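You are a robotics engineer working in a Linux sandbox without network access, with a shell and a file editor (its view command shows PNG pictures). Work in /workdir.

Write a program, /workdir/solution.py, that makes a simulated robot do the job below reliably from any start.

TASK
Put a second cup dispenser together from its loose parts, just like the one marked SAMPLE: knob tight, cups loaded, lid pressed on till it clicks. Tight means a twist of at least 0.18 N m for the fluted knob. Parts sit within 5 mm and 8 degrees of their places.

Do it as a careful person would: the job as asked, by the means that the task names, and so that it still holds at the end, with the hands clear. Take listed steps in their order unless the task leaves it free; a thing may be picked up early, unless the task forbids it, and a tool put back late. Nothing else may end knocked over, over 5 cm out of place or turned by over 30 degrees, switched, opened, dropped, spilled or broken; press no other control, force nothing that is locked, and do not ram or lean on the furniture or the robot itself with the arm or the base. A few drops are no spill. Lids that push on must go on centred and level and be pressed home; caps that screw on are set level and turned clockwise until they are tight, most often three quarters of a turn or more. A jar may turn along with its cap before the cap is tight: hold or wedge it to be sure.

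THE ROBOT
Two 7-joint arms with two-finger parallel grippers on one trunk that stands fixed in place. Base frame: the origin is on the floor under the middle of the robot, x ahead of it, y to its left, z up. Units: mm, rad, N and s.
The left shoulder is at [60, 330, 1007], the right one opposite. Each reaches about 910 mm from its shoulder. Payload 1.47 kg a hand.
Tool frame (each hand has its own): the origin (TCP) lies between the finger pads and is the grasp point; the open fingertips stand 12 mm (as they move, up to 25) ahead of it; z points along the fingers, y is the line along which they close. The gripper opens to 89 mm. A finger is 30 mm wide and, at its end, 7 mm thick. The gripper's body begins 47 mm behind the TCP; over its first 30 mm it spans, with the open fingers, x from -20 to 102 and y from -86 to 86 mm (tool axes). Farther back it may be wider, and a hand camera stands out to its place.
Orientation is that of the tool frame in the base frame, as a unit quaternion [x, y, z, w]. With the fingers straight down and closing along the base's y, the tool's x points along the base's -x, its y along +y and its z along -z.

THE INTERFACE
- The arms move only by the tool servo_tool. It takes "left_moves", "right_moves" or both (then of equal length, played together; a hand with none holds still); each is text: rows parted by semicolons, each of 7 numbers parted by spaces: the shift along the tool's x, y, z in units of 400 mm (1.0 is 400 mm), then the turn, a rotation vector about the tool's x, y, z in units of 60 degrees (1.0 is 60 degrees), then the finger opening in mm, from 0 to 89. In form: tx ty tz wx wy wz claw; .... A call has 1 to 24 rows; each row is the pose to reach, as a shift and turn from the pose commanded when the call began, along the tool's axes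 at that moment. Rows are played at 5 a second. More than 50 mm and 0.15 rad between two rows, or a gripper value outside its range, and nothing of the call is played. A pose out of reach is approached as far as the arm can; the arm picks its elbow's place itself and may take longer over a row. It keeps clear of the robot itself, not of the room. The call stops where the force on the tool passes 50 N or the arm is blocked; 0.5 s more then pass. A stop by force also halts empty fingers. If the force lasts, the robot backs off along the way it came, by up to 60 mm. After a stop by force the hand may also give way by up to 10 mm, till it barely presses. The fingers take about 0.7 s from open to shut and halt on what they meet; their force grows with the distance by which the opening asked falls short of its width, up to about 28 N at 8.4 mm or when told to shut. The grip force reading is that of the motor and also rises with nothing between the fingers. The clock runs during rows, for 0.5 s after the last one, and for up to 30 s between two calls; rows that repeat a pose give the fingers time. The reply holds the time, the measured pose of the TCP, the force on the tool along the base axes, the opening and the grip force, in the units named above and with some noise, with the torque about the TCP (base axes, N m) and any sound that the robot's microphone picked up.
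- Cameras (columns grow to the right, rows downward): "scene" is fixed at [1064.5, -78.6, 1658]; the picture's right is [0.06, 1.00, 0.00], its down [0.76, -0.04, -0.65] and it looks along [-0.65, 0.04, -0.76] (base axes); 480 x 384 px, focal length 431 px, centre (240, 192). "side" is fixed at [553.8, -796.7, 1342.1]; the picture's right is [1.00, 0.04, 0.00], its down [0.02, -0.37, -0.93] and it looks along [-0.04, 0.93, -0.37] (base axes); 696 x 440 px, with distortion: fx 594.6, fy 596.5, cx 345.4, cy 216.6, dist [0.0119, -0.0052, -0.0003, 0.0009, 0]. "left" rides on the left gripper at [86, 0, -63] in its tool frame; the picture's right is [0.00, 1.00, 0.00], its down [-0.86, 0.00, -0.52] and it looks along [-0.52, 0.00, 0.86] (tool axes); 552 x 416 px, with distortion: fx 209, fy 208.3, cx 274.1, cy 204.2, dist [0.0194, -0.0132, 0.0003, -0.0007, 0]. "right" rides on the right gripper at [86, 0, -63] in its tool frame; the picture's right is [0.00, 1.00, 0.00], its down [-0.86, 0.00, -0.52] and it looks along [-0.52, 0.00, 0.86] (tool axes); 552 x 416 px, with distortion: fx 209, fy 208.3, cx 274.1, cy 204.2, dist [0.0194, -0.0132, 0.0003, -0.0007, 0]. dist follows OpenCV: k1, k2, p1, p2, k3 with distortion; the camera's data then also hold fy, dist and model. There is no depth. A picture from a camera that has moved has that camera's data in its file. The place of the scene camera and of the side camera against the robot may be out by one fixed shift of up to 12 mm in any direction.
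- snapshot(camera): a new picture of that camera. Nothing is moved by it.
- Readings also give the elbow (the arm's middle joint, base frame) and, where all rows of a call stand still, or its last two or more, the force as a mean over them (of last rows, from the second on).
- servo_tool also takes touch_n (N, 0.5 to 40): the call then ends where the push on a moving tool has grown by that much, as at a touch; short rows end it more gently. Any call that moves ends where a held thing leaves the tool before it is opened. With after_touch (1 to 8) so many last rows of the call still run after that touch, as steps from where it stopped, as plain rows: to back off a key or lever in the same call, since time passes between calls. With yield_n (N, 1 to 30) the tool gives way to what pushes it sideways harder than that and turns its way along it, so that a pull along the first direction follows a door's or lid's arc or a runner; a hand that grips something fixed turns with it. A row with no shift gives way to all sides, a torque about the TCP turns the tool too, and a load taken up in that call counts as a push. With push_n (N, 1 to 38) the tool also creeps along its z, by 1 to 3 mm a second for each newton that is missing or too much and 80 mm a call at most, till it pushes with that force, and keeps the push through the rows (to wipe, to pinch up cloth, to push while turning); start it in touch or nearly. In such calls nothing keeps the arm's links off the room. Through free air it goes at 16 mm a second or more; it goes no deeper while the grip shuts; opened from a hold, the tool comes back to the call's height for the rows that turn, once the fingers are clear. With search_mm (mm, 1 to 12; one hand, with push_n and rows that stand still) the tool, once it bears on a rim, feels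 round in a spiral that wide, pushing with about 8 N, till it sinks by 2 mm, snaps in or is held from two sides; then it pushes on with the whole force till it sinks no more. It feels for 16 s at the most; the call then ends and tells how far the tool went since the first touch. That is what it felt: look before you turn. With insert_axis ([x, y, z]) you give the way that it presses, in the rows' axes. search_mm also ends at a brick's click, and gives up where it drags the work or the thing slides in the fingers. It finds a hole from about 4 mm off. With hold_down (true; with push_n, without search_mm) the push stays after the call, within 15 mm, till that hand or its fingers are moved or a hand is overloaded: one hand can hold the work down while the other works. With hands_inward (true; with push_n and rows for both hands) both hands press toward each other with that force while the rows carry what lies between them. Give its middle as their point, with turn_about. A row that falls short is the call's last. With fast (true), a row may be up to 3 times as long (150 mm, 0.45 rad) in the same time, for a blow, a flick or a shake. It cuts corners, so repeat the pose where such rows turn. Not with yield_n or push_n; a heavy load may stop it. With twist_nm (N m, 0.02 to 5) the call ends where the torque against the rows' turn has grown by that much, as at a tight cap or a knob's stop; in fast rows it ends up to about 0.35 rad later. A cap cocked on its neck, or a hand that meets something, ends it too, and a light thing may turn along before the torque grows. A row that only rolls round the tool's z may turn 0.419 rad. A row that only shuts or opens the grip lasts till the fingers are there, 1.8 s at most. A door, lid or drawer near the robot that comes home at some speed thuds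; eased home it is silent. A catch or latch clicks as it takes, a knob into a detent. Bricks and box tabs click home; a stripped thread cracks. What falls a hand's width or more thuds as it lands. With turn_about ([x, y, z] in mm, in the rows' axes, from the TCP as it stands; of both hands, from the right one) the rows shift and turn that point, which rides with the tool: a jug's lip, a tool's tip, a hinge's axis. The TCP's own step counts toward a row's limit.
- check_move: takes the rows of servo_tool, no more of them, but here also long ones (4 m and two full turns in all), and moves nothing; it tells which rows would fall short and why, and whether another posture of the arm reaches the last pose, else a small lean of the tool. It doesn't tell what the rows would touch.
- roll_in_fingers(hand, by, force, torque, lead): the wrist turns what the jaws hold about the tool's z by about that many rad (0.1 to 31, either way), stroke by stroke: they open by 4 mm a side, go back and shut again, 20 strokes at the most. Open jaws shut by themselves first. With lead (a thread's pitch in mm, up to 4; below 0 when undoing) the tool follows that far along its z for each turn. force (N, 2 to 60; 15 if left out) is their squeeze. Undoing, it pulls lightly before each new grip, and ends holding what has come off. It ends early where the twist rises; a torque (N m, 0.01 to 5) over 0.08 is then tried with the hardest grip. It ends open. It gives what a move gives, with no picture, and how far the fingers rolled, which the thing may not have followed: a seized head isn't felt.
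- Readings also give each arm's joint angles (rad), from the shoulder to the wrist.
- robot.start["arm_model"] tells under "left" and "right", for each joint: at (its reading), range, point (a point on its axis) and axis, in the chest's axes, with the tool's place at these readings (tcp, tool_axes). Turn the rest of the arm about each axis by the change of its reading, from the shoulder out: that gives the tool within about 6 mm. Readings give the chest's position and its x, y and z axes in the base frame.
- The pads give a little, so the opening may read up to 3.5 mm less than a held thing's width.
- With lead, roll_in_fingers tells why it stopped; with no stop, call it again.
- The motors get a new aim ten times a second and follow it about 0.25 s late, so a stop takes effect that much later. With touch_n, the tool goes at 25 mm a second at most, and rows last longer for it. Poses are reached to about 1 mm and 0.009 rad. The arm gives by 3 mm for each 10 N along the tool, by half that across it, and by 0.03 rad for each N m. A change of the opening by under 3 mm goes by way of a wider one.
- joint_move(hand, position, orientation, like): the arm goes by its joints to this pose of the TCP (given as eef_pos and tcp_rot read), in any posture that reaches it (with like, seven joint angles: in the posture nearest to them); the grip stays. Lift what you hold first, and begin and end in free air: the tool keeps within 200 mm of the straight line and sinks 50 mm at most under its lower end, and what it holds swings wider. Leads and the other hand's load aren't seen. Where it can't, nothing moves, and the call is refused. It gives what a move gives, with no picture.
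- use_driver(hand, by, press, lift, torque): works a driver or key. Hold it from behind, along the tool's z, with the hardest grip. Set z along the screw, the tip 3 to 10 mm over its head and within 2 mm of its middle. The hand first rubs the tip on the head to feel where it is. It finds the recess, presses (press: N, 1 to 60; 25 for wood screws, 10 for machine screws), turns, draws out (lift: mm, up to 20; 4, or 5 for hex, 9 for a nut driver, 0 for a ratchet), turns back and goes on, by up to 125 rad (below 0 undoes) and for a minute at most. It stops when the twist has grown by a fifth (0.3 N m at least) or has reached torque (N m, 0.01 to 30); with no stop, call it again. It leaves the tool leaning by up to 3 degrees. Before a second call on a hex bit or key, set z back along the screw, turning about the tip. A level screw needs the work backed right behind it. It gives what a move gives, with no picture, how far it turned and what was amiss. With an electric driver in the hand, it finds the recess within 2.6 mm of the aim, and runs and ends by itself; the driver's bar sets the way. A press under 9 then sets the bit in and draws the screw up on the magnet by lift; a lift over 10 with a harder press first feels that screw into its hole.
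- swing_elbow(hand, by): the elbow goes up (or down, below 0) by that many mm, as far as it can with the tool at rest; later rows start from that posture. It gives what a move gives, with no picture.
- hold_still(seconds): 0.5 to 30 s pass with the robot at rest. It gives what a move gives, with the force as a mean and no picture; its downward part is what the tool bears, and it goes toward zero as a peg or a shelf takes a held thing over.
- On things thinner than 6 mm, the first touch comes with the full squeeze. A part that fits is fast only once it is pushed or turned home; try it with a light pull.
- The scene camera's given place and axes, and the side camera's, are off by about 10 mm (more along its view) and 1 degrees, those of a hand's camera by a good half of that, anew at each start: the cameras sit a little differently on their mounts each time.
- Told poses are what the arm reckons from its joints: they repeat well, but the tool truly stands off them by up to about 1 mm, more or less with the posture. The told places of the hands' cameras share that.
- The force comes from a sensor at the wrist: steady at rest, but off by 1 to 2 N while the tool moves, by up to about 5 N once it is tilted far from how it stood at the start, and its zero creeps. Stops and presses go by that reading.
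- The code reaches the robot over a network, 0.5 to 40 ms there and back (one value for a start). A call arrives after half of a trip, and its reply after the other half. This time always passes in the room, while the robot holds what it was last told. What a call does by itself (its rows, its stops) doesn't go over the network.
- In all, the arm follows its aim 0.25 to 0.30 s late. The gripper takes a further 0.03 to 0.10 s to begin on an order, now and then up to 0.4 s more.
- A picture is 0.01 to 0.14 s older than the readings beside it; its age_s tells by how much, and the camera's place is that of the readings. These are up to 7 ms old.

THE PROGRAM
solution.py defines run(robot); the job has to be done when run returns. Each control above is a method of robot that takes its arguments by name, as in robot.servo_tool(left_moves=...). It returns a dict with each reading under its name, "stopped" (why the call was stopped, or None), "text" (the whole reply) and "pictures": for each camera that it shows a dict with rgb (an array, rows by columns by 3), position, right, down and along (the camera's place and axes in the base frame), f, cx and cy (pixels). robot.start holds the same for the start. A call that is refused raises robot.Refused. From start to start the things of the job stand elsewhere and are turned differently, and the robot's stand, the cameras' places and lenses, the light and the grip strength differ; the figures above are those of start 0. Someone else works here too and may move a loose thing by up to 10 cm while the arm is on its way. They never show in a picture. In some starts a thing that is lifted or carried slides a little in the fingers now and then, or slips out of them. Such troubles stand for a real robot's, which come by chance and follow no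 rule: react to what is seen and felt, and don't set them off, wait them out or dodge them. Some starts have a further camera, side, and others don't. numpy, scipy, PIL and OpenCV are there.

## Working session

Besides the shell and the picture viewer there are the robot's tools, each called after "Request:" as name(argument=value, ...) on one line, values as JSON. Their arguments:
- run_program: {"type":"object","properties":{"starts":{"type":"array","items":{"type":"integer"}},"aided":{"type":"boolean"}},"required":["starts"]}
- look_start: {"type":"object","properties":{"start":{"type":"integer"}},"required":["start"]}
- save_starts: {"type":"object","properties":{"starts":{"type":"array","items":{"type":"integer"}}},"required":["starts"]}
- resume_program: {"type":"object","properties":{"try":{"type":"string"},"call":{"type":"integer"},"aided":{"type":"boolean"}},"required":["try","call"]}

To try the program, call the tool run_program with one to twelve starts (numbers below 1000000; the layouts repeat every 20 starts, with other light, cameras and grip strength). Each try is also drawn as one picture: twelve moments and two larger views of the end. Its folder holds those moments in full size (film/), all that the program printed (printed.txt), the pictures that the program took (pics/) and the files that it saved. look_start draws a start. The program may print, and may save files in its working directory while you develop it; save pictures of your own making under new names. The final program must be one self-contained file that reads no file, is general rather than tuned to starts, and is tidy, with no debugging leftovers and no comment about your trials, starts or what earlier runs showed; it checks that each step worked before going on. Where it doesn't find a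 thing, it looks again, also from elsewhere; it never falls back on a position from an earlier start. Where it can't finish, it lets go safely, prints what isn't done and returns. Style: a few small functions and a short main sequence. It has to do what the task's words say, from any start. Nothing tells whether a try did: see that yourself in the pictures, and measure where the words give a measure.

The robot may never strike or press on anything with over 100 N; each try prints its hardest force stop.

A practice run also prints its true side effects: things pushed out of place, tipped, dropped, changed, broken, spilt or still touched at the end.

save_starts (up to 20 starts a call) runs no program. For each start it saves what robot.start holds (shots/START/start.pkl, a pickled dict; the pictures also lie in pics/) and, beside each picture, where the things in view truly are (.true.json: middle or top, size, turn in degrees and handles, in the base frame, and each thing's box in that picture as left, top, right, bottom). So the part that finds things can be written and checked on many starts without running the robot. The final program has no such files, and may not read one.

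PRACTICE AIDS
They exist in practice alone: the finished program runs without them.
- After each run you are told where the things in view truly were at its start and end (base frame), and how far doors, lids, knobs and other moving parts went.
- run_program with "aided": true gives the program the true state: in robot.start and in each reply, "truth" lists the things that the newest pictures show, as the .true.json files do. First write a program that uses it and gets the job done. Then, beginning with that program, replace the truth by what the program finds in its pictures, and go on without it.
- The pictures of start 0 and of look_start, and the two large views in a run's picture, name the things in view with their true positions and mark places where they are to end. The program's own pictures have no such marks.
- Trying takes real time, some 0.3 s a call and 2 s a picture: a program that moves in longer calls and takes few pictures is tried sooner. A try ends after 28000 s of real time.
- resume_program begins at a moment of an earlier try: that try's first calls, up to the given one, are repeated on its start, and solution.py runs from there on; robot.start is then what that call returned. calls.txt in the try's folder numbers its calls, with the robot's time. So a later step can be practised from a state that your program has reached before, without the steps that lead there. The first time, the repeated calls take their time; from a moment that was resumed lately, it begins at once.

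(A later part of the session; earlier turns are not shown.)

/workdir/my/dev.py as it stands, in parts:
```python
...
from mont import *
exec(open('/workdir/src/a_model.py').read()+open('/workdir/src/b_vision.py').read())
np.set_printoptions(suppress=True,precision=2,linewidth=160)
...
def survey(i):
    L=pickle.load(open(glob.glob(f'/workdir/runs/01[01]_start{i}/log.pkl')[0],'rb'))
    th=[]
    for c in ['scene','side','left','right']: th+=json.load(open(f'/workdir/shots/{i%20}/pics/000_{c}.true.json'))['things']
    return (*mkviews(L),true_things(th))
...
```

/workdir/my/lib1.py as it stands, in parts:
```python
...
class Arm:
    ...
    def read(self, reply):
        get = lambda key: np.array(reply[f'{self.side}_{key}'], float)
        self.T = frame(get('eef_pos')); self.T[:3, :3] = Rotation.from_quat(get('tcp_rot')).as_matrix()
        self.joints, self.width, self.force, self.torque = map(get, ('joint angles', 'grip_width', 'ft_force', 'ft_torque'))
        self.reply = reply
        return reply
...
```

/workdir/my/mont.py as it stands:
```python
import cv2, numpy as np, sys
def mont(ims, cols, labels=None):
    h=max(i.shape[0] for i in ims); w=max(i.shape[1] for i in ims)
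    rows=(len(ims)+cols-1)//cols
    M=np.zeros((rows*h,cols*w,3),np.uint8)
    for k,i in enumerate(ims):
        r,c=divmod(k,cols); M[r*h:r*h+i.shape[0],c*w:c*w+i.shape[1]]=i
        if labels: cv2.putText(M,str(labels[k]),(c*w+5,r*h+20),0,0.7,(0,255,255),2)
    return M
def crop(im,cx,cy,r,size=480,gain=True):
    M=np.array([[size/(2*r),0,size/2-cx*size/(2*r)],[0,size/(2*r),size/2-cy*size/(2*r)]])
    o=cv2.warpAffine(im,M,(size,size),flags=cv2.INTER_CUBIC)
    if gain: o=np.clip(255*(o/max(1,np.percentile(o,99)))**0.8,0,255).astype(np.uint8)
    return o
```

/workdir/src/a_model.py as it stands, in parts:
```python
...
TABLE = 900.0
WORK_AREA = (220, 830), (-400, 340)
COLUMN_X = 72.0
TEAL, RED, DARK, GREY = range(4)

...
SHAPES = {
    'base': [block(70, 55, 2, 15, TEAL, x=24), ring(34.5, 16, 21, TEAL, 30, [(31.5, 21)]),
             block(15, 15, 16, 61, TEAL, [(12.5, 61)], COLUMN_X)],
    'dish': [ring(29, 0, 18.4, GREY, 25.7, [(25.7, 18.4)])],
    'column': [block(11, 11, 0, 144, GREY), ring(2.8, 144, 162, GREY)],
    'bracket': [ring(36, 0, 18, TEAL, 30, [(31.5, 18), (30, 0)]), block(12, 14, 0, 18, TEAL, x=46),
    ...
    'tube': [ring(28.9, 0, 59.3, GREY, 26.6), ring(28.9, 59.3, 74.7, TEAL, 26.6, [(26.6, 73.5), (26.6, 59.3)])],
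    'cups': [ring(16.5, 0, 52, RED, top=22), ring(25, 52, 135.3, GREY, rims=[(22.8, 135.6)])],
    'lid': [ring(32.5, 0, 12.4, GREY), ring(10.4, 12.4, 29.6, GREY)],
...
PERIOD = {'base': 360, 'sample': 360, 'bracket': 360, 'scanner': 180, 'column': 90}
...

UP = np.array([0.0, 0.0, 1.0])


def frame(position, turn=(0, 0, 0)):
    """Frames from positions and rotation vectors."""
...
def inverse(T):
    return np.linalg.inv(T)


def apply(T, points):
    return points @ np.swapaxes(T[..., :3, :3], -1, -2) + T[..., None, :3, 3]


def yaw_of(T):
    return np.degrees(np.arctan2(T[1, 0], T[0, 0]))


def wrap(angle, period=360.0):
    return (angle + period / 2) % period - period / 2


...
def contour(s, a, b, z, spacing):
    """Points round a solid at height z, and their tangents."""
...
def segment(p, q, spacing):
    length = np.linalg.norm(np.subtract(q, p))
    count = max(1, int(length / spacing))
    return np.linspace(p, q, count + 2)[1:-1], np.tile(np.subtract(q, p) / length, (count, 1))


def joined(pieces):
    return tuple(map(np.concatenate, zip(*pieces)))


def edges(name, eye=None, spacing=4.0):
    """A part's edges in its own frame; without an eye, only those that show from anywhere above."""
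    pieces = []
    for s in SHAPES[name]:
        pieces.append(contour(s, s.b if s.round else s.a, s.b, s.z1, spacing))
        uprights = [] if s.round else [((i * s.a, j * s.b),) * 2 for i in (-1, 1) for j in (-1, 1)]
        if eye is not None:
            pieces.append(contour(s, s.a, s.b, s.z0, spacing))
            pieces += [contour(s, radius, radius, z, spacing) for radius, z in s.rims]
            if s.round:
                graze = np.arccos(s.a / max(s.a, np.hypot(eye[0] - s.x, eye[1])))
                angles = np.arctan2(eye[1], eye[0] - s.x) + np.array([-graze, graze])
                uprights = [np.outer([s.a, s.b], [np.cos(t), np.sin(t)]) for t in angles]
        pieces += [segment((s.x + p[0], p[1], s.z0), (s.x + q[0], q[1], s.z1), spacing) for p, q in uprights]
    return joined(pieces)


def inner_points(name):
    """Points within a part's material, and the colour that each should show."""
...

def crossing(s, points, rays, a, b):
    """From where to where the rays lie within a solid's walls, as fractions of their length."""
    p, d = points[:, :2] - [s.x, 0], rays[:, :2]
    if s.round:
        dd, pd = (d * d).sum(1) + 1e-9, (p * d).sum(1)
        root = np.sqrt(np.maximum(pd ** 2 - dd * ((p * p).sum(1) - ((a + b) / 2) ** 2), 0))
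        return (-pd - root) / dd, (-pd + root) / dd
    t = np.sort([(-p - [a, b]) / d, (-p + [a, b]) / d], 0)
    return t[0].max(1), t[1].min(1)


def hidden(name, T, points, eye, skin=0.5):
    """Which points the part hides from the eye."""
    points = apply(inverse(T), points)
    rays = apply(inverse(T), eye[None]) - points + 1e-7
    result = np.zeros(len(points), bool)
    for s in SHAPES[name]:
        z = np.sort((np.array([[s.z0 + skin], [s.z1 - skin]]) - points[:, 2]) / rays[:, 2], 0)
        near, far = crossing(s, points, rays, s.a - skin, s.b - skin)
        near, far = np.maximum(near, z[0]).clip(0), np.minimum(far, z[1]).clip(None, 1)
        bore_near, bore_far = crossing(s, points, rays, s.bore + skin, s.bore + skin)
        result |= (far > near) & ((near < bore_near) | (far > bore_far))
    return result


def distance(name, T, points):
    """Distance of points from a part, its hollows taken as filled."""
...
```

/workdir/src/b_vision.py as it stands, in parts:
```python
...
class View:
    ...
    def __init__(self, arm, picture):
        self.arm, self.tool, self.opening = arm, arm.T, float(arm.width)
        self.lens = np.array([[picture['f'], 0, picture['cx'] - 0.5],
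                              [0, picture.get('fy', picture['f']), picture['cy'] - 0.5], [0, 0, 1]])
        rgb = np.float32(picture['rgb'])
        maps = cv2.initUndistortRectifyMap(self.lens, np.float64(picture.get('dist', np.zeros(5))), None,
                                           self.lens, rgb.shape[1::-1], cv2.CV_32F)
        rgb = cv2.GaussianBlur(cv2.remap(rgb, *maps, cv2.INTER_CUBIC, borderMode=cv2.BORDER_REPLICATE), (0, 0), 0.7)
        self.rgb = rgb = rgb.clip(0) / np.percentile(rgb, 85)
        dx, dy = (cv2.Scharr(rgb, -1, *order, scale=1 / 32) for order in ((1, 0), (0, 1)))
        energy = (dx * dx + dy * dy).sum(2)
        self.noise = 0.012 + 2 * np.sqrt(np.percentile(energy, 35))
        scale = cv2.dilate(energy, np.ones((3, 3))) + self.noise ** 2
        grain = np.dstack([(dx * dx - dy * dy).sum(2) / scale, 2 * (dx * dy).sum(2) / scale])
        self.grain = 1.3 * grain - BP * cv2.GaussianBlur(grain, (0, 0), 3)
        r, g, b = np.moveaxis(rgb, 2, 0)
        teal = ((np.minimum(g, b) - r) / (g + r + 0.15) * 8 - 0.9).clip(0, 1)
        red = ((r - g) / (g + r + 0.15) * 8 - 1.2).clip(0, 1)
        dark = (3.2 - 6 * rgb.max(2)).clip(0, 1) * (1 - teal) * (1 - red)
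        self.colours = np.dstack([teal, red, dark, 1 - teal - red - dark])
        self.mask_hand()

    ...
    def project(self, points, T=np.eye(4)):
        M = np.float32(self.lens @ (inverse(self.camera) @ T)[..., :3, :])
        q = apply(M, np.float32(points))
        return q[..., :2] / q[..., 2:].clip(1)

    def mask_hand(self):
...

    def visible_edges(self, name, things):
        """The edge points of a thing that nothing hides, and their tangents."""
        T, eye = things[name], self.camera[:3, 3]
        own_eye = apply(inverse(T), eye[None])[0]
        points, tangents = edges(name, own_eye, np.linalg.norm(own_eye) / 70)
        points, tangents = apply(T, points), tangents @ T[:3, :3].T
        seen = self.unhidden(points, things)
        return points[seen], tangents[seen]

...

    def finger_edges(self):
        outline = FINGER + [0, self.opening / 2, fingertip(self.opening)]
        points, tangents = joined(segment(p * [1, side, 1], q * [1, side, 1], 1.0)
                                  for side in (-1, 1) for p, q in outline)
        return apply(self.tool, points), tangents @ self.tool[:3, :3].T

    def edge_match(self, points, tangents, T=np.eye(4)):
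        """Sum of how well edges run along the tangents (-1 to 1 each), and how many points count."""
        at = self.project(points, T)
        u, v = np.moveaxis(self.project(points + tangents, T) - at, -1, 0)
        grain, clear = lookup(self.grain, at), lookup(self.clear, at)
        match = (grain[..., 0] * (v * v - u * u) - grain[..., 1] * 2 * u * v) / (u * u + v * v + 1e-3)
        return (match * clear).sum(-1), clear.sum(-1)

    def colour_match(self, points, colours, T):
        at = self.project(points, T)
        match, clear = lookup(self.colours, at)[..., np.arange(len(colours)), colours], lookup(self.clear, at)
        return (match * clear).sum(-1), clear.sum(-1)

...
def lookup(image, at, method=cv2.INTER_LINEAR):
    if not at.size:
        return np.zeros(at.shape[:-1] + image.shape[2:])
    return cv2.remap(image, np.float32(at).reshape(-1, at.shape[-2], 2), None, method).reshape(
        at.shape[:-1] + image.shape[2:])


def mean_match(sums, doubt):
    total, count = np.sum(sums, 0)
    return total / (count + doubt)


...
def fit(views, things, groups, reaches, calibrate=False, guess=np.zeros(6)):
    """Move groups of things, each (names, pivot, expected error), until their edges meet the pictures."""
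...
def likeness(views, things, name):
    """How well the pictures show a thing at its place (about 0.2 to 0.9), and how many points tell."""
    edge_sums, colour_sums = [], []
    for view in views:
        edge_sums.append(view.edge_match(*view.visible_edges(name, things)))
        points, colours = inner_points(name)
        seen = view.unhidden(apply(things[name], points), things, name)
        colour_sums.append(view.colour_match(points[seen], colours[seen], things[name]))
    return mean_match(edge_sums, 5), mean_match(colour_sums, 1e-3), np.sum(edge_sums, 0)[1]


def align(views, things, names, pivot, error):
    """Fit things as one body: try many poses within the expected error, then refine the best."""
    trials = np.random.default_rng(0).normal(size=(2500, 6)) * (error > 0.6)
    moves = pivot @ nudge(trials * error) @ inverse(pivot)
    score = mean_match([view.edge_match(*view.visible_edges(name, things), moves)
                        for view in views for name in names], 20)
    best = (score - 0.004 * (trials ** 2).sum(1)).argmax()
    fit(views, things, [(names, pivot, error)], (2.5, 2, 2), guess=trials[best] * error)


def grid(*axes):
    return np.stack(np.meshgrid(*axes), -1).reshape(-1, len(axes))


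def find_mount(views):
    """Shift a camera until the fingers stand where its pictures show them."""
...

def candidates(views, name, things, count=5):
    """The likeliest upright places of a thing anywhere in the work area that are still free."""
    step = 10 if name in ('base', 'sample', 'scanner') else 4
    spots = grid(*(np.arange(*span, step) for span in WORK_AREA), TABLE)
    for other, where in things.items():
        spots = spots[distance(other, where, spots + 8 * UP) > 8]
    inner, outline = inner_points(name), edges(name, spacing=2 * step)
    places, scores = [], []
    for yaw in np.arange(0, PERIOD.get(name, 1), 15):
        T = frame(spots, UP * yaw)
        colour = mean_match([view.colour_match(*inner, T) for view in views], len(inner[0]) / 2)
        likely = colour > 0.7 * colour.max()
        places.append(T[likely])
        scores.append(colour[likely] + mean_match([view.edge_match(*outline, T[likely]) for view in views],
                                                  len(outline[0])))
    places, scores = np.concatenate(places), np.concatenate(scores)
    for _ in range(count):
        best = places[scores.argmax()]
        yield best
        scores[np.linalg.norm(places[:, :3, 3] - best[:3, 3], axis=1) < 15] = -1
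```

View /workdir/my/a.png

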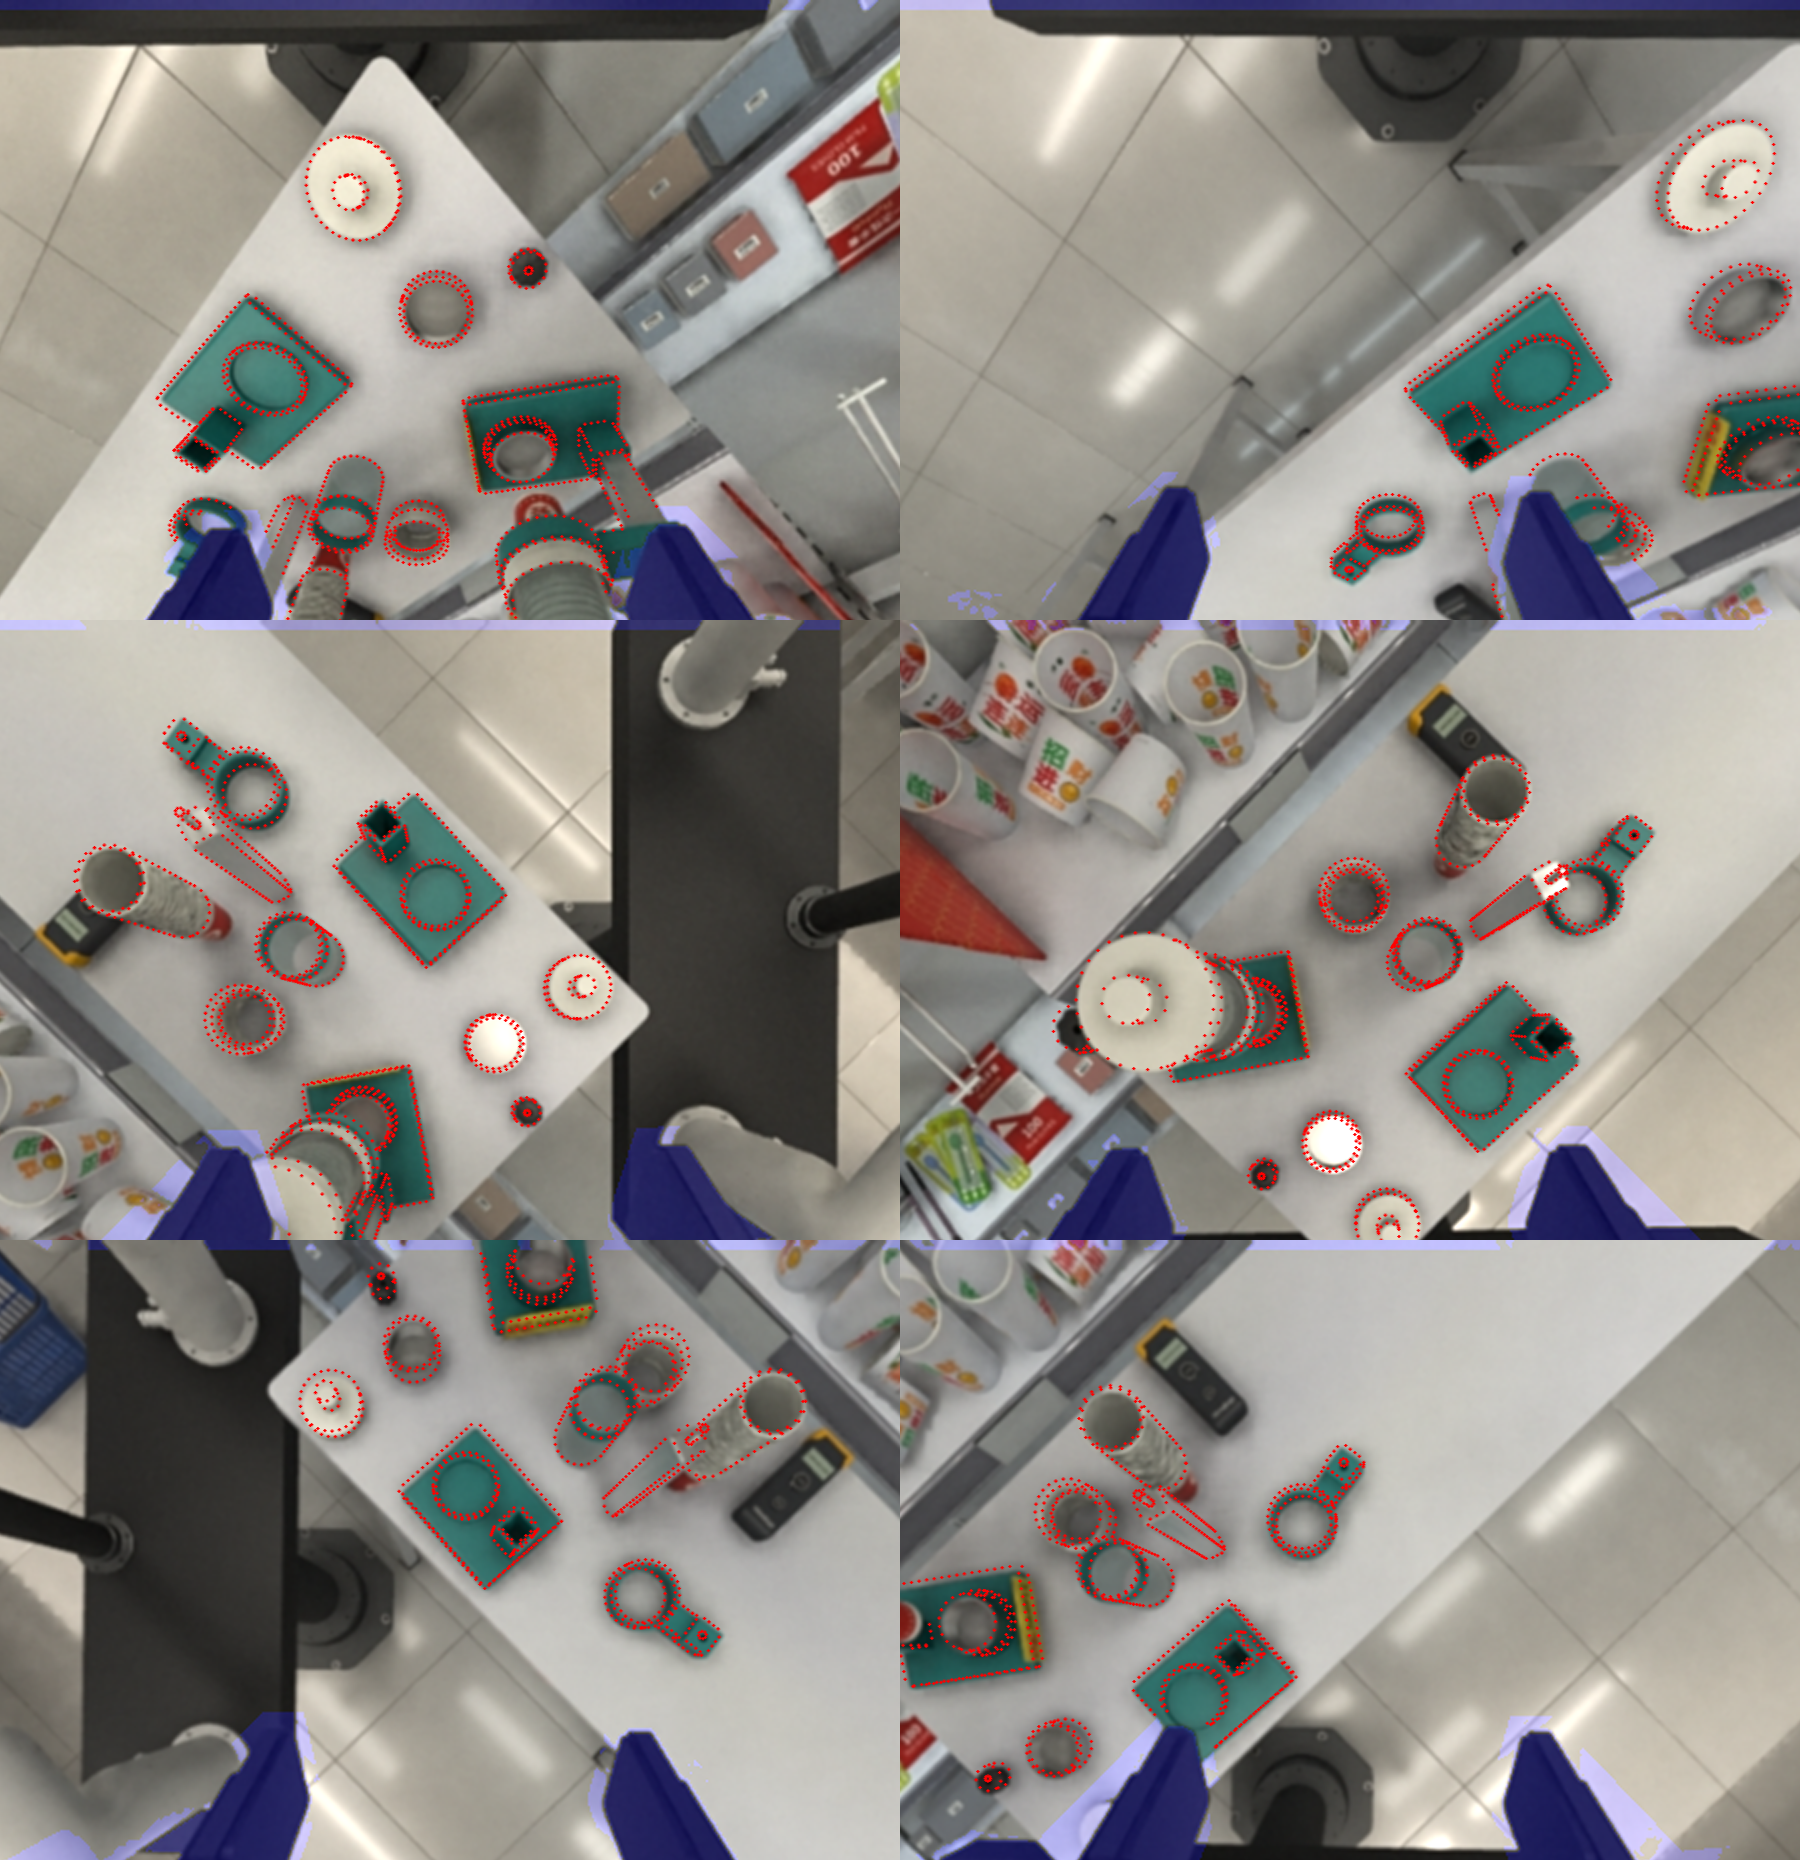

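```bash
cd /workdir; python3 - <<'EOF'
s=open('src/a_model.py').read()
a=s.index("def edges("); b=s.index("def crossing(")
s=s[:a]+'''def edges(name, eye, spacing):
    """Points on the edges of a part that show from the eye, and their tangents, in its own frame."""
    pieces = []
    for s in SHAPES[name]:
        pieces += [contour(s, s.a, s.b, s.z0, spacing), contour(s, s.b if s.round else s.a, s.b, s.z1, spacing)]
        pieces += [contour(s, radius, radius, z, spacing) for radius, z in s.rims]
        away = np.hypot(eye[0] - s.x, eye[1])
        if not s.round:
            uprights = [[(i * s.a, j * s.b)] * 2 for i in (-1, 1) for j in (-1, 1)]
        elif away > s.a:
            angles = np.arctan2(eye[1], eye[0] - s.x) + np.arccos(s.a / away) * np.array([-1, 1])
            uprights = [np.outer([s.a, s.b], [np.cos(t), np.sin(t)]) for t in angles]
        else:
            uprights = []
        pieces += [segment((s.x + p[0], p[1], s.z0), (s.x + q[0], q[1], s.z1), spacing) for p, q in uprights]
    points, tangents = joined(pieces)
    seen = ~hidden(name, points, eye)
    return points[seen], tangents[seen]


def colour_points(name):
    """Points just under the faces that show from above, and the colour that each should have."""
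    pieces = []
    for s in SHAPES[name]:
        a, b = ((size + s.bore) / 2 if s.bore else 0.75 * size for size in (s.a, s.b))
        points = contour(s, a, b, s.z1, 0.5 * a)[0]
        points = points[~hidden(name, points, HIGH_ABOVE)] - 4 * UP
        pieces.append((points, np.full(len(points), s.colour)))
    return joined(pieces)


'''+s[b:]
s=s.replace('''def hidden(name, T, points, eye, skin=0.5):
    """Which points the part hides from the eye."""
    points = apply(inverse(T), points)
    rays = apply(inverse(T), eye[None]) - points + 1e-7
''','''def hidden(name, points, eye, skin=0.5):
    """Which points a part hides from the eye, all in its own frame."""
    rays = eye - points + 1e-7
''')
s=s.replace("UP = np.array([0.0, 0.0, 1.0])\n","UP = np.array([0.0, 0.0, 1.0])\nHIGH_ABOVE = 5000 * UP\n")
s=s.replace("TEAL, RED, DARK, GREY = range(4)","TEAL, DARK, GREY = range(3)").replace("52, RED,","52, GREY,")
s=s.replace("WORK_AREA = (220, 830), (-400, 340)","WORK_AREA = (220, 860), (-400, 340)")
open('src/a_model.py','w').write(s)

s=open('src/b_vision.py').read()
a=s.index("        r, g, b = np.moveaxis"); b=s.index("        self.mask_hand()")
s=s[:a]+'''        r, g, b = np.moveaxis(rgb, 2, 0)
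        teal = ((np.minimum(g, b) - r) / (g + r + 0.15) * 8 - 0.7).clip(0, 1)
        dark = (3.2 - 6 * rgb.max(2)).clip(0, 1) * (1 - teal)
        self.colours = np.dstack([teal, dark, 1 - teal])
'''+s[b:]
a=s.index("    def visible_edges"); b=s.index("    def finger_edges")
s=s[:a]+'''    def eye_in(self, T):
        return (inverse(T) @ self.camera)[:3, 3]

    def unhidden(self, name, points, things):
        """Which points of a thing neither the hand nor another thing hides."""
        seen = lookup(self.clear, self.project(points, things[name])) > 0.9
        for other, T in things.items():
            if other != name:
                seen[seen] = ~hidden(other, apply(inverse(T) @ things[name], points[seen]), self.eye_in(T))
        return seen

    def visible_edges(self, name, things):
        T = things[name]
        points, tangents = edges(name, self.eye_in(T), np.linalg.norm(self.eye_in(T)) / 70)
        seen = self.unhidden(name, points, things)
        return apply(T, points[seen]), tangents[seen] @ T[:3, :3].T

'''+s[b:]
s=s.replace("""        points, colours = inner_points(name)
        seen = view.unhidden(apply(things[name], points), things, name)
""","""        points, colours = colour_points(name)
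        seen = view.unhidden(name, points, things)
""")
s=s.replace("size=(2500, 6)) * (error > 0.6)","size=(5 * 8 ** np.sum(error > 0.6), 6)) * (error > 0.6)")
s=s[:s.index("def candidates(")]
s+='''def candidates(views, name, things, count=6):
    """The likeliest upright places of a thing in the part of the work area that is still free."""
    step = 9 if name in ('base', 'sample', 'scanner') else 5 if name in PERIOD else 3
    spots = grid(*(np.arange(*span, step) for span in WORK_AREA), TABLE)
    spots = spots[is_free(spots, things)]
    colours, outline = colour_points(name), edges(name, HIGH_ABOVE, 2.5 * step)
    places, scores = [], []
    for yaw in np.arange(0, PERIOD.get(name, 1), 15):
        T = frame(spots, UP * yaw)
        colour = mean_match([view.colour_match(*colours, T) for view in views], len(colours[0]) / 2)
        likely = colour > 0.6 * colour.max()
        edge = mean_match([view.edge_match(*outline, T[likely]) for view in views], len(outline[0]))
        places.append(T[likely])
        scores.append(colour[likely] * (edge + 0.1))
    places, scores = np.concatenate(places), np.concatenate(scores)
    for _ in range(count):
        best = places[scores.argmax()]
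        yield best
        scores[np.linalg.norm(places[:, :3, 3] - best[:3, 3], axis=1) < 25] = -1


def is_free(spots, things):
    return np.all([distance(name, T, spots + 8 * UP) > 8 for name, T in things.items()] + [spots[..., 0] > 0], 0)


def table_error(name):
    return np.array([4, 4, 0.01, 0.01, 0.01, 5 if name in PERIOD else 0.01])


def search(views, things, names):
    """Add those of the named things that the pictures show on the table, the surest first."""
    finds = []
    for name in names:
        for T in candidates(views, name, things):
            trial = {**things, name: T}
            align(views, trial, [name], T, table_error(name))
            edge, colour, _ = likeness(views, trial, name)
            finds.append((edge * colour ** 0.5, name, trial[name]))
    for score, name, T in sorted(finds, key=lambda find: -find[0]):
        if name not in things and is_free(T[:3, 3], things):
            things[name] = T
    return finds

'''
open('src/b_vision.py','w').write(s)
EOF
cat > my/t5.py <<'EOF'
exec(open('my/dev.py').read())
BP=float(sys.argv[1]); OUT={}
for i in map(int,sys.argv[2:]):
    V,arms,tr=survey(i); t0=time.time()
    for a in arms.values():
        vs=[v for v in V if v.arm is a]
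        for v in vs: v.clear[:]=1
        find_mount(vs)
    th={}; line=''; F=[]
    for ns in [['base','sample'],['bracket','tube','knob','scanner','cups'],['collar','lid','dish','column']]:
        F+=search(V,th,ns)
        fit(V,th,[([n],th[n],table_error(n)) for n in th if n not in('sample','scanner')],(3,2,2),True)
    for n in th:
        R=[f for f in F if f[1]==n]; d=[np.linalg.norm((r[2]-tr.get(n,th[n]))[:3,3]) for r in R]; err=np.linalg.norm((th[n]-tr.get(n,th[n]))[:3,3])
        good=max([r[0] for r,x in zip(R,d) if x<6],default=0); bad=max([r[0] for r,x in zip(R,d) if x>25],default=0)
        OUT.setdefault(n,[]).append((good,bad,err,abs(wrap(yaw_of(th[n])-yaw_of(tr.get(n,th[n])),PERIOD.get(n,1e-3)))))
        if err>2.5 or good<bad*1.3: line+=f' {n[:4]} {good:.2f}/{bad:.2f} {err:.1f}'
    print(i,int(time.time()-t0),line,th['scanner'][:2,3],flush=True)
for n,o in OUT.items(): o=np.array(o); print(n,'good',o[:,0].mean().round(2),o[:,0].min().round(2),'bad',o[:,1].mean().round(2),o[:,1].max().round(2),'err',np.median(o[:,2]).round(1),o[:,2].max().round(1),'yaw',o[:,3].max().round(1))
EOF
export OMP_NUM_THREADS=1 OPENBLAS_NUM_THREADS=1; (python3 my/t5.py 0.8 $(seq 20 29) > /tmp/a.txt 2>&1 & python3 my/t5.py 0.8 $(seq 30 39) > /tmp/b.txt 2>&1; wait; cat /tmp/a.txt /tmp/b.txt)
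```

```text
Traceback (most recent call last):
  File "/workdir/my/t5.py", line 11, in <module>
    F+=search(V,th,ns)
       ~~~~~~^^^^^^^^^
  File "<string>", line 424, in search
  File "<string>", line 400, in candidates
  File "<string>", line 286, in colour_match
  File "<string>", line 307, in lookup
cv2.error: OpenCV(4.12.0) /io/opencv/modules/imgproc/src/imgwarp.cpp:1713: error: (-215:Assertion failed) dst.cols < SHRT_MAX && dst.rows < SHRT_MAX && src.cols < SHRT_MAX && src.rows < SHRT_MAX in function 'remap'

Traceback (most recent call last):
  File "/workdir/my/t5.py", line 11, in <module>
    F+=search(V,th,ns)
       ~~~~~~^^^^^^^^^
  File "<string>", line 424, in search
  File "<string>", line 400, in candidates
  File "<string>", line 286, in colour_match
  File "<string>", line 307, in lookup
cv2.error: OpenCV(4.12.0) /io/opencv/modules/imgproc/src/imgwarp.cpp:1713: error: (-215:Assertion failed) dst.cols < SHRT_MAX && dst.rows < SHRT_MAX && src.cols < SHRT_MAX && src.rows < SHRT_MAX in function 'remap'
```

```bash
cd /workdir && ls -la . src my && cat src/a_model.py
```

```text
.:
total 48
drwxr-xr-x  8 agent agent  4096 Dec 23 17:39 .
drwxr-xr-x 22 root  root   4096 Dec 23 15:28 ..
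drwxr-xr-x  2 agent agent  4096 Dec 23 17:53 my
drwxr-xr-x  2 agent agent  4096 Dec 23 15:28 pics
drwxr-xr-x 30 agent agent  4096 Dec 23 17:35 runs
drwxr-xr-x 22 agent agent  4096 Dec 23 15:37 shots
-rw-r--r--  1 agent agent 13725 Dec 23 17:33 solution.py
drwxr-xr-x  2 agent agent  4096 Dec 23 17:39 src
drwxr-xr-x  3 agent agent  4096 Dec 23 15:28 start0

my:
total 140048
drwxr-xr-x 2 agent agent      4096 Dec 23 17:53 .
drwxr-xr-x 8 agent agent      4096 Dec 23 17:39 ..
-rw-r--r-- 1 agent agent   3721229 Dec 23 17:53 a.png
-rw-r--r-- 1 agent agent   1058025 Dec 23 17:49 b.png
-rw-r--r-- 1 agent agent      2296 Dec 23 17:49 cal14.pkl
-rw-r--r-- 1 agent agent      1801 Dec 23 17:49 dev.py
-rw-r--r-- 1 agent agent      8465 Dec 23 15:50 dimfit.py
-rw-r--r-- 1 agent agent       670 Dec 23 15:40 e1.py
-rw-r--r-- 1 agent agent      1657 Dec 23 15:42 e2.py
-rw-r--r-- 1 agent agent      2789 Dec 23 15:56 e3.py
-rw-r--r-- 1 agent agent      3238 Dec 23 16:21 e4.py
-rw-r--r-- 1 agent agent       845 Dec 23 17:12 e5.py
-rw-r--r-- 1 agent agent       889 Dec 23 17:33 e6.py
-rw-r--r-- 1 agent agent      1279 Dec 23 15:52 env.py
-rw-r--r-- 1 agent agent      5002 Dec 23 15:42 lib0.py
-rw-r--r-- 1 agent agent     12836 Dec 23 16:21 lib1.py
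-rw-r--r-- 1 agent agent       697 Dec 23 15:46 mont.py
-rw-r--r-- 1 agent agent 130202474 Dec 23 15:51 ov.pkl
-rw-r--r-- 1 agent agent   2409040 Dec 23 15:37 samples.png
-rw-r--r-- 1 agent agent   3586856 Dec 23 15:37 scene_0.png
-rw-r--r-- 1 agent agent   2286652 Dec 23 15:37 scene_1.png
-rw-r--r-- 1 agent agent       437 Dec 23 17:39 t1.py
-rw-r--r-- 1 agent agent       289 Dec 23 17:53 t10.py
-rw-r--r-- 1 agent agent      1566 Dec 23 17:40 t2.py
-rw-r--r-- 1 agent agent      1109 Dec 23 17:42 t3.py
-rw-r--r-- 1 agent agent       466 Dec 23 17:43 t4.py
-rw-r--r-- 1 agent agent      1315 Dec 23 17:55 t5.py
-rw-r--r-- 1 agent agent      1087 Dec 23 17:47 t6.py
-rw-r--r-- 1 agent agent       424 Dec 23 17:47 t7.py
-rw-r--r-- 1 agent agent      1587 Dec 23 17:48 t8.py
-rw-r--r-- 1 agent agent       846 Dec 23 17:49 t9.py
-rw-r--r-- 1 agent agent       978 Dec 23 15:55 tplan.py

src:
total 28
drwxr-xr-x 2 agent agent  4096 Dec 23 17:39 .
drwxr-xr-x 8 agent agent  4096 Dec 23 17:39 ..
-rw-r--r-- 1 agent agent  8100 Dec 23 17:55 a_model.py
-rw-r--r-- 1 agent agent 11923 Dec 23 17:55 b_vision.py
"""Assemble a cup dispenser from its loose parts, guided by the two hand cameras.

Lengths are in mm and angles in degrees. A frame is a 4 x 4 matrix. A part's frame has its origin
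at the part's foot, z up and x toward the column. A hand pose is (x, y, z, heading, tilt): heading
is the direction in which the hand camera stands out, tilt leans the fingers that way.
"""
from collections import namedtuple
from itertools import product

import cv2
import numpy as np
from scipy.spatial.transform import Rotation

# ---------------------------------------------------------------- the parts

TABLE = 900.0
WORK_AREA = (220, 860), (-400, 340)
COLUMN_X = 72.0
TEAL, DARK, GREY = range(3)

# An upright piece of a part. a, b: lower and upper radius if round, else half length and width.
# rims: further edges that go round it, each (radius, height).
Solid = namedtuple('Solid', 'round x a b z0 z1 colour bore rims')


def ring(radius, z0, z1, colour, bore=0, rims=(), x=0, top=None):
    return Solid(True, x, radius, top or radius, z0, z1, colour, bore, rims)


def block(a, b, z0, z1, colour, rims=(), x=0):
    return Solid(False, x, a, b, z0, z1, colour, 0, rims)


SHAPES = {
    'base': [block(70, 55, 2, 15, TEAL, x=24), ring(34.5, 16, 21, TEAL, 30, [(31.5, 21)]),
             block(15, 15, 16, 61, TEAL, [(12.5, 61)], COLUMN_X)],
    'dish': [ring(29, 0, 18.4, GREY, 25.7, [(25.7, 18.4)])],
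    'column': [block(11, 11, 0, 144, GREY), ring(2.8, 144, 162, GREY)],
    'bracket': [ring(36, 0, 18, TEAL, 30, [(31.5, 18), (30, 0)]), block(12, 14, 0, 18, TEAL, x=46),
                block(15, 15, 0, 23.5, TEAL, x=COLUMN_X), ring(4, 22, 23.5, TEAL, x=COLUMN_X)],
    'knob': [ring(13.5, 5, 17, DARK, rims=[(2.8, 17.7)])],
    'collar': [ring(29, 0, 19, GREY, 24.5), ring(33.4, 18, 35.3, GREY, 29.3, [(29.3, 31), (24.5, 23)])],
    'tube': [ring(28.9, 0, 59.3, GREY, 26.6), ring(28.9, 59.3, 74.7, TEAL, 26.6, [(26.6, 73.5), (26.6, 59.3)])],
    'cups': [ring(16.5, 0, 52, GREY, top=22), ring(25, 52, 135.3, GREY, rims=[(22.8, 135.6)])],
    'lid': [ring(32.5, 0, 12.4, GREY), ring(10.4, 12.4, 29.6, GREY)],
    'scanner': [block(62, 23, 3, 22, DARK)],
}
PERIOD = {'base': 360, 'sample': 360, 'bracket': 360, 'scanner': 180, 'column': 90}

# grip_x, width, low: where the fingers hold the part, how wide it is there, how low they may reach.
# on: the part that takes it. x, z: its place in the base's frame. entry: height where it enters.
Step = namedtuple('Step', 'grip_x width low tilt on x z entry')
STEPS = {
    'dish': Step(0, 58, 7, 10, 'base', 0, 16, 21),
    'column': Step(0, 22, 105, 15, 'base', COLUMN_X, 16, 61),
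    'bracket': Step(COLUMN_X, 30, 3, 10, 'column', 0, 143, 178),
    'knob': Step(0, 27, 3, 0, 'column', COLUMN_X, 167, 178),
    'collar': Step(0, 67, 19.5, 15, 'bracket', 0, 143, 161),
    'tube': Step(0, 58, 45, 30, 'collar', 0, 165, 178),
    'cups': Step(0, 50, 112, 30, 'tube', 0, 96, 240),
    'lid': Step(0, 21, 14.5, 15, 'tube', 0, 230, 240),
}
SHAPES['sample'] = SHAPES['base'] + [
    s._replace(x=s.x + step.x, z0=s.z0 + step.z, z1=s.z1 + step.z, rims=())
    for name, step in STEPS.items() for s in SHAPES[name]]

# ---------------------------------------------------------------- geometry

UP = np.array([0.0, 0.0, 1.0])
HIGH_ABOVE = 5000 * UP


def frame(position, turn=(0, 0, 0)):
    """Frames from positions and rotation vectors."""
    position, turn = np.broadcast_arrays(position, turn)
    T = np.tile(np.eye(4), position.shape[:-1] + (1, 1))
    T[..., :3, :3] = Rotation.from_rotvec(np.radians(turn)).as_matrix()
    T[..., :3, 3] = position
    return T


def nudge(six):
    return frame(six[..., :3], six[..., 3:])


def offset(T):
    return np.r_[T[:3, 3], np.degrees(Rotation.from_matrix(T[:3, :3]).as_rotvec())]


def inverse(T):
    return np.linalg.inv(T)


def apply(T, points):
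    return points @ np.swapaxes(T[..., :3, :3], -1, -2) + T[..., None, :3, 3]


def yaw_of(T):
    return np.degrees(np.arctan2(T[1, 0], T[0, 0]))


def wrap(angle, period=360.0):
    return (angle + period / 2) % period - period / 2


def fingertip(opening):
    """How far the fingertips stand ahead of the TCP."""
    return np.sqrt(55 ** 2 - (opening / 2 - 9) ** 2) - 30


def contour(s, a, b, z, spacing):
    """Points round a solid at height z, and their tangents."""
    if s.round:
        t = np.linspace(0, 2 * np.pi, max(8, int(2 * np.pi * a / spacing)), endpoint=False)
        return np.c_[s.x + a * np.cos(t), a * np.sin(t), z + 0 * t], np.c_[-np.sin(t), np.cos(t), 0 * t]
    corners = np.array([[a, b, 0], [-a, b, 0], [-a, -b, 0], [a, -b, 0]]) + [s.x, 0, z]
    return joined(segment(p, q, spacing) for p, q in zip(corners, np.roll(corners, 1, 0)))


def segment(p, q, spacing):
    length = np.linalg.norm(np.subtract(q, p))
    count = max(1, int(length / spacing))
    return np.linspace(p, q, count + 2)[1:-1], np.tile(np.subtract(q, p) / length, (count, 1))


def joined(pieces):
    return tuple(map(np.concatenate, zip(*pieces)))


def edges(name, eye, spacing):
    """Points on the edges of a part that show from the eye, and their tangents, in its own frame."""
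    pieces = []
    for s in SHAPES[name]:
        pieces += [contour(s, s.a, s.b, s.z0, spacing), contour(s, s.b if s.round else s.a, s.b, s.z1, spacing)]
        pieces += [contour(s, radius, radius, z, spacing) for radius, z in s.rims]
        away = np.hypot(eye[0] - s.x, eye[1])
        if not s.round:
            uprights = [[(i * s.a, j * s.b)] * 2 for i in (-1, 1) for j in (-1, 1)]
        elif away > s.a:
            angles = np.arctan2(eye[1], eye[0] - s.x) + np.arccos(s.a / away) * np.array([-1, 1])
            uprights = [np.outer([s.a, s.b], [np.cos(t), np.sin(t)]) for t in angles]
        else:
            uprights = []
        pieces += [segment((s.x + p[0], p[1], s.z0), (s.x + q[0], q[1], s.z1), spacing) for p, q in uprights]
    points, tangents = joined(pieces)
    seen = ~hidden(name, points, eye)
    return points[seen], tangents[seen]


def colour_points(name):
    """Points just under the faces that show from above, and the colour that each should have."""
    pieces = []
    for s in SHAPES[name]:
        a, b = ((size + s.bore) / 2 if s.bore else 0.75 * size for size in (s.a, s.b))
        points = contour(s, a, b, s.z1, 0.5 * a)[0]
        points = points[~hidden(name, points, HIGH_ABOVE)] - 4 * UP
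        pieces.append((points, np.full(len(points), s.colour)))
    return joined(pieces)


def crossing(s, points, rays, a, b):
    """From where to where the rays lie within a solid's walls, as fractions of their length."""
    p, d = points[:, :2] - [s.x, 0], rays[:, :2]
    if s.round:
        dd, pd = (d * d).sum(1) + 1e-9, (p * d).sum(1)
        root = np.sqrt(np.maximum(pd ** 2 - dd * ((p * p).sum(1) - ((a + b) / 2) ** 2), 0))
        return (-pd - root) / dd, (-pd + root) / dd
    t = np.sort([(-p - [a, b]) / d, (-p + [a, b]) / d], 0)
    return t[0].max(1), t[1].min(1)


def hidden(name, points, eye, skin=0.5):
    """Which points a part hides from the eye, all in its own frame."""
    rays = eye - points + 1e-7
    result = np.zeros(len(points), bool)
    for s in SHAPES[name]:
        z = np.sort((np.array([[s.z0 + skin], [s.z1 - skin]]) - points[:, 2]) / rays[:, 2], 0)
        near, far = crossing(s, points, rays, s.a - skin, s.b - skin)
        near, far = np.maximum(near, z[0]).clip(0), np.minimum(far, z[1]).clip(None, 1)
        bore_near, bore_far = crossing(s, points, rays, s.bore + skin, s.bore + skin)
        result |= (far > near) & ((near < bore_near) | (far > bore_far))
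    return result


def distance(name, T, points):
    """Distance of points from a part, its hollows taken as filled."""
    x, y, z = np.moveaxis((points - T[:3, 3]) @ T[:3, :3], -1, 0)
    result = np.inf
    for s in SHAPES[name]:
        if s.round:
            side = (np.hypot(x - s.x, y) - s.b).clip(0)
        else:
            side = np.hypot((abs(x - s.x) - s.a).clip(0), (abs(y) - s.b).clip(0))
        result = np.minimum(result, np.hypot(side, np.maximum(z - s.z1, s.z0 - z).clip(0)))
    return result
```

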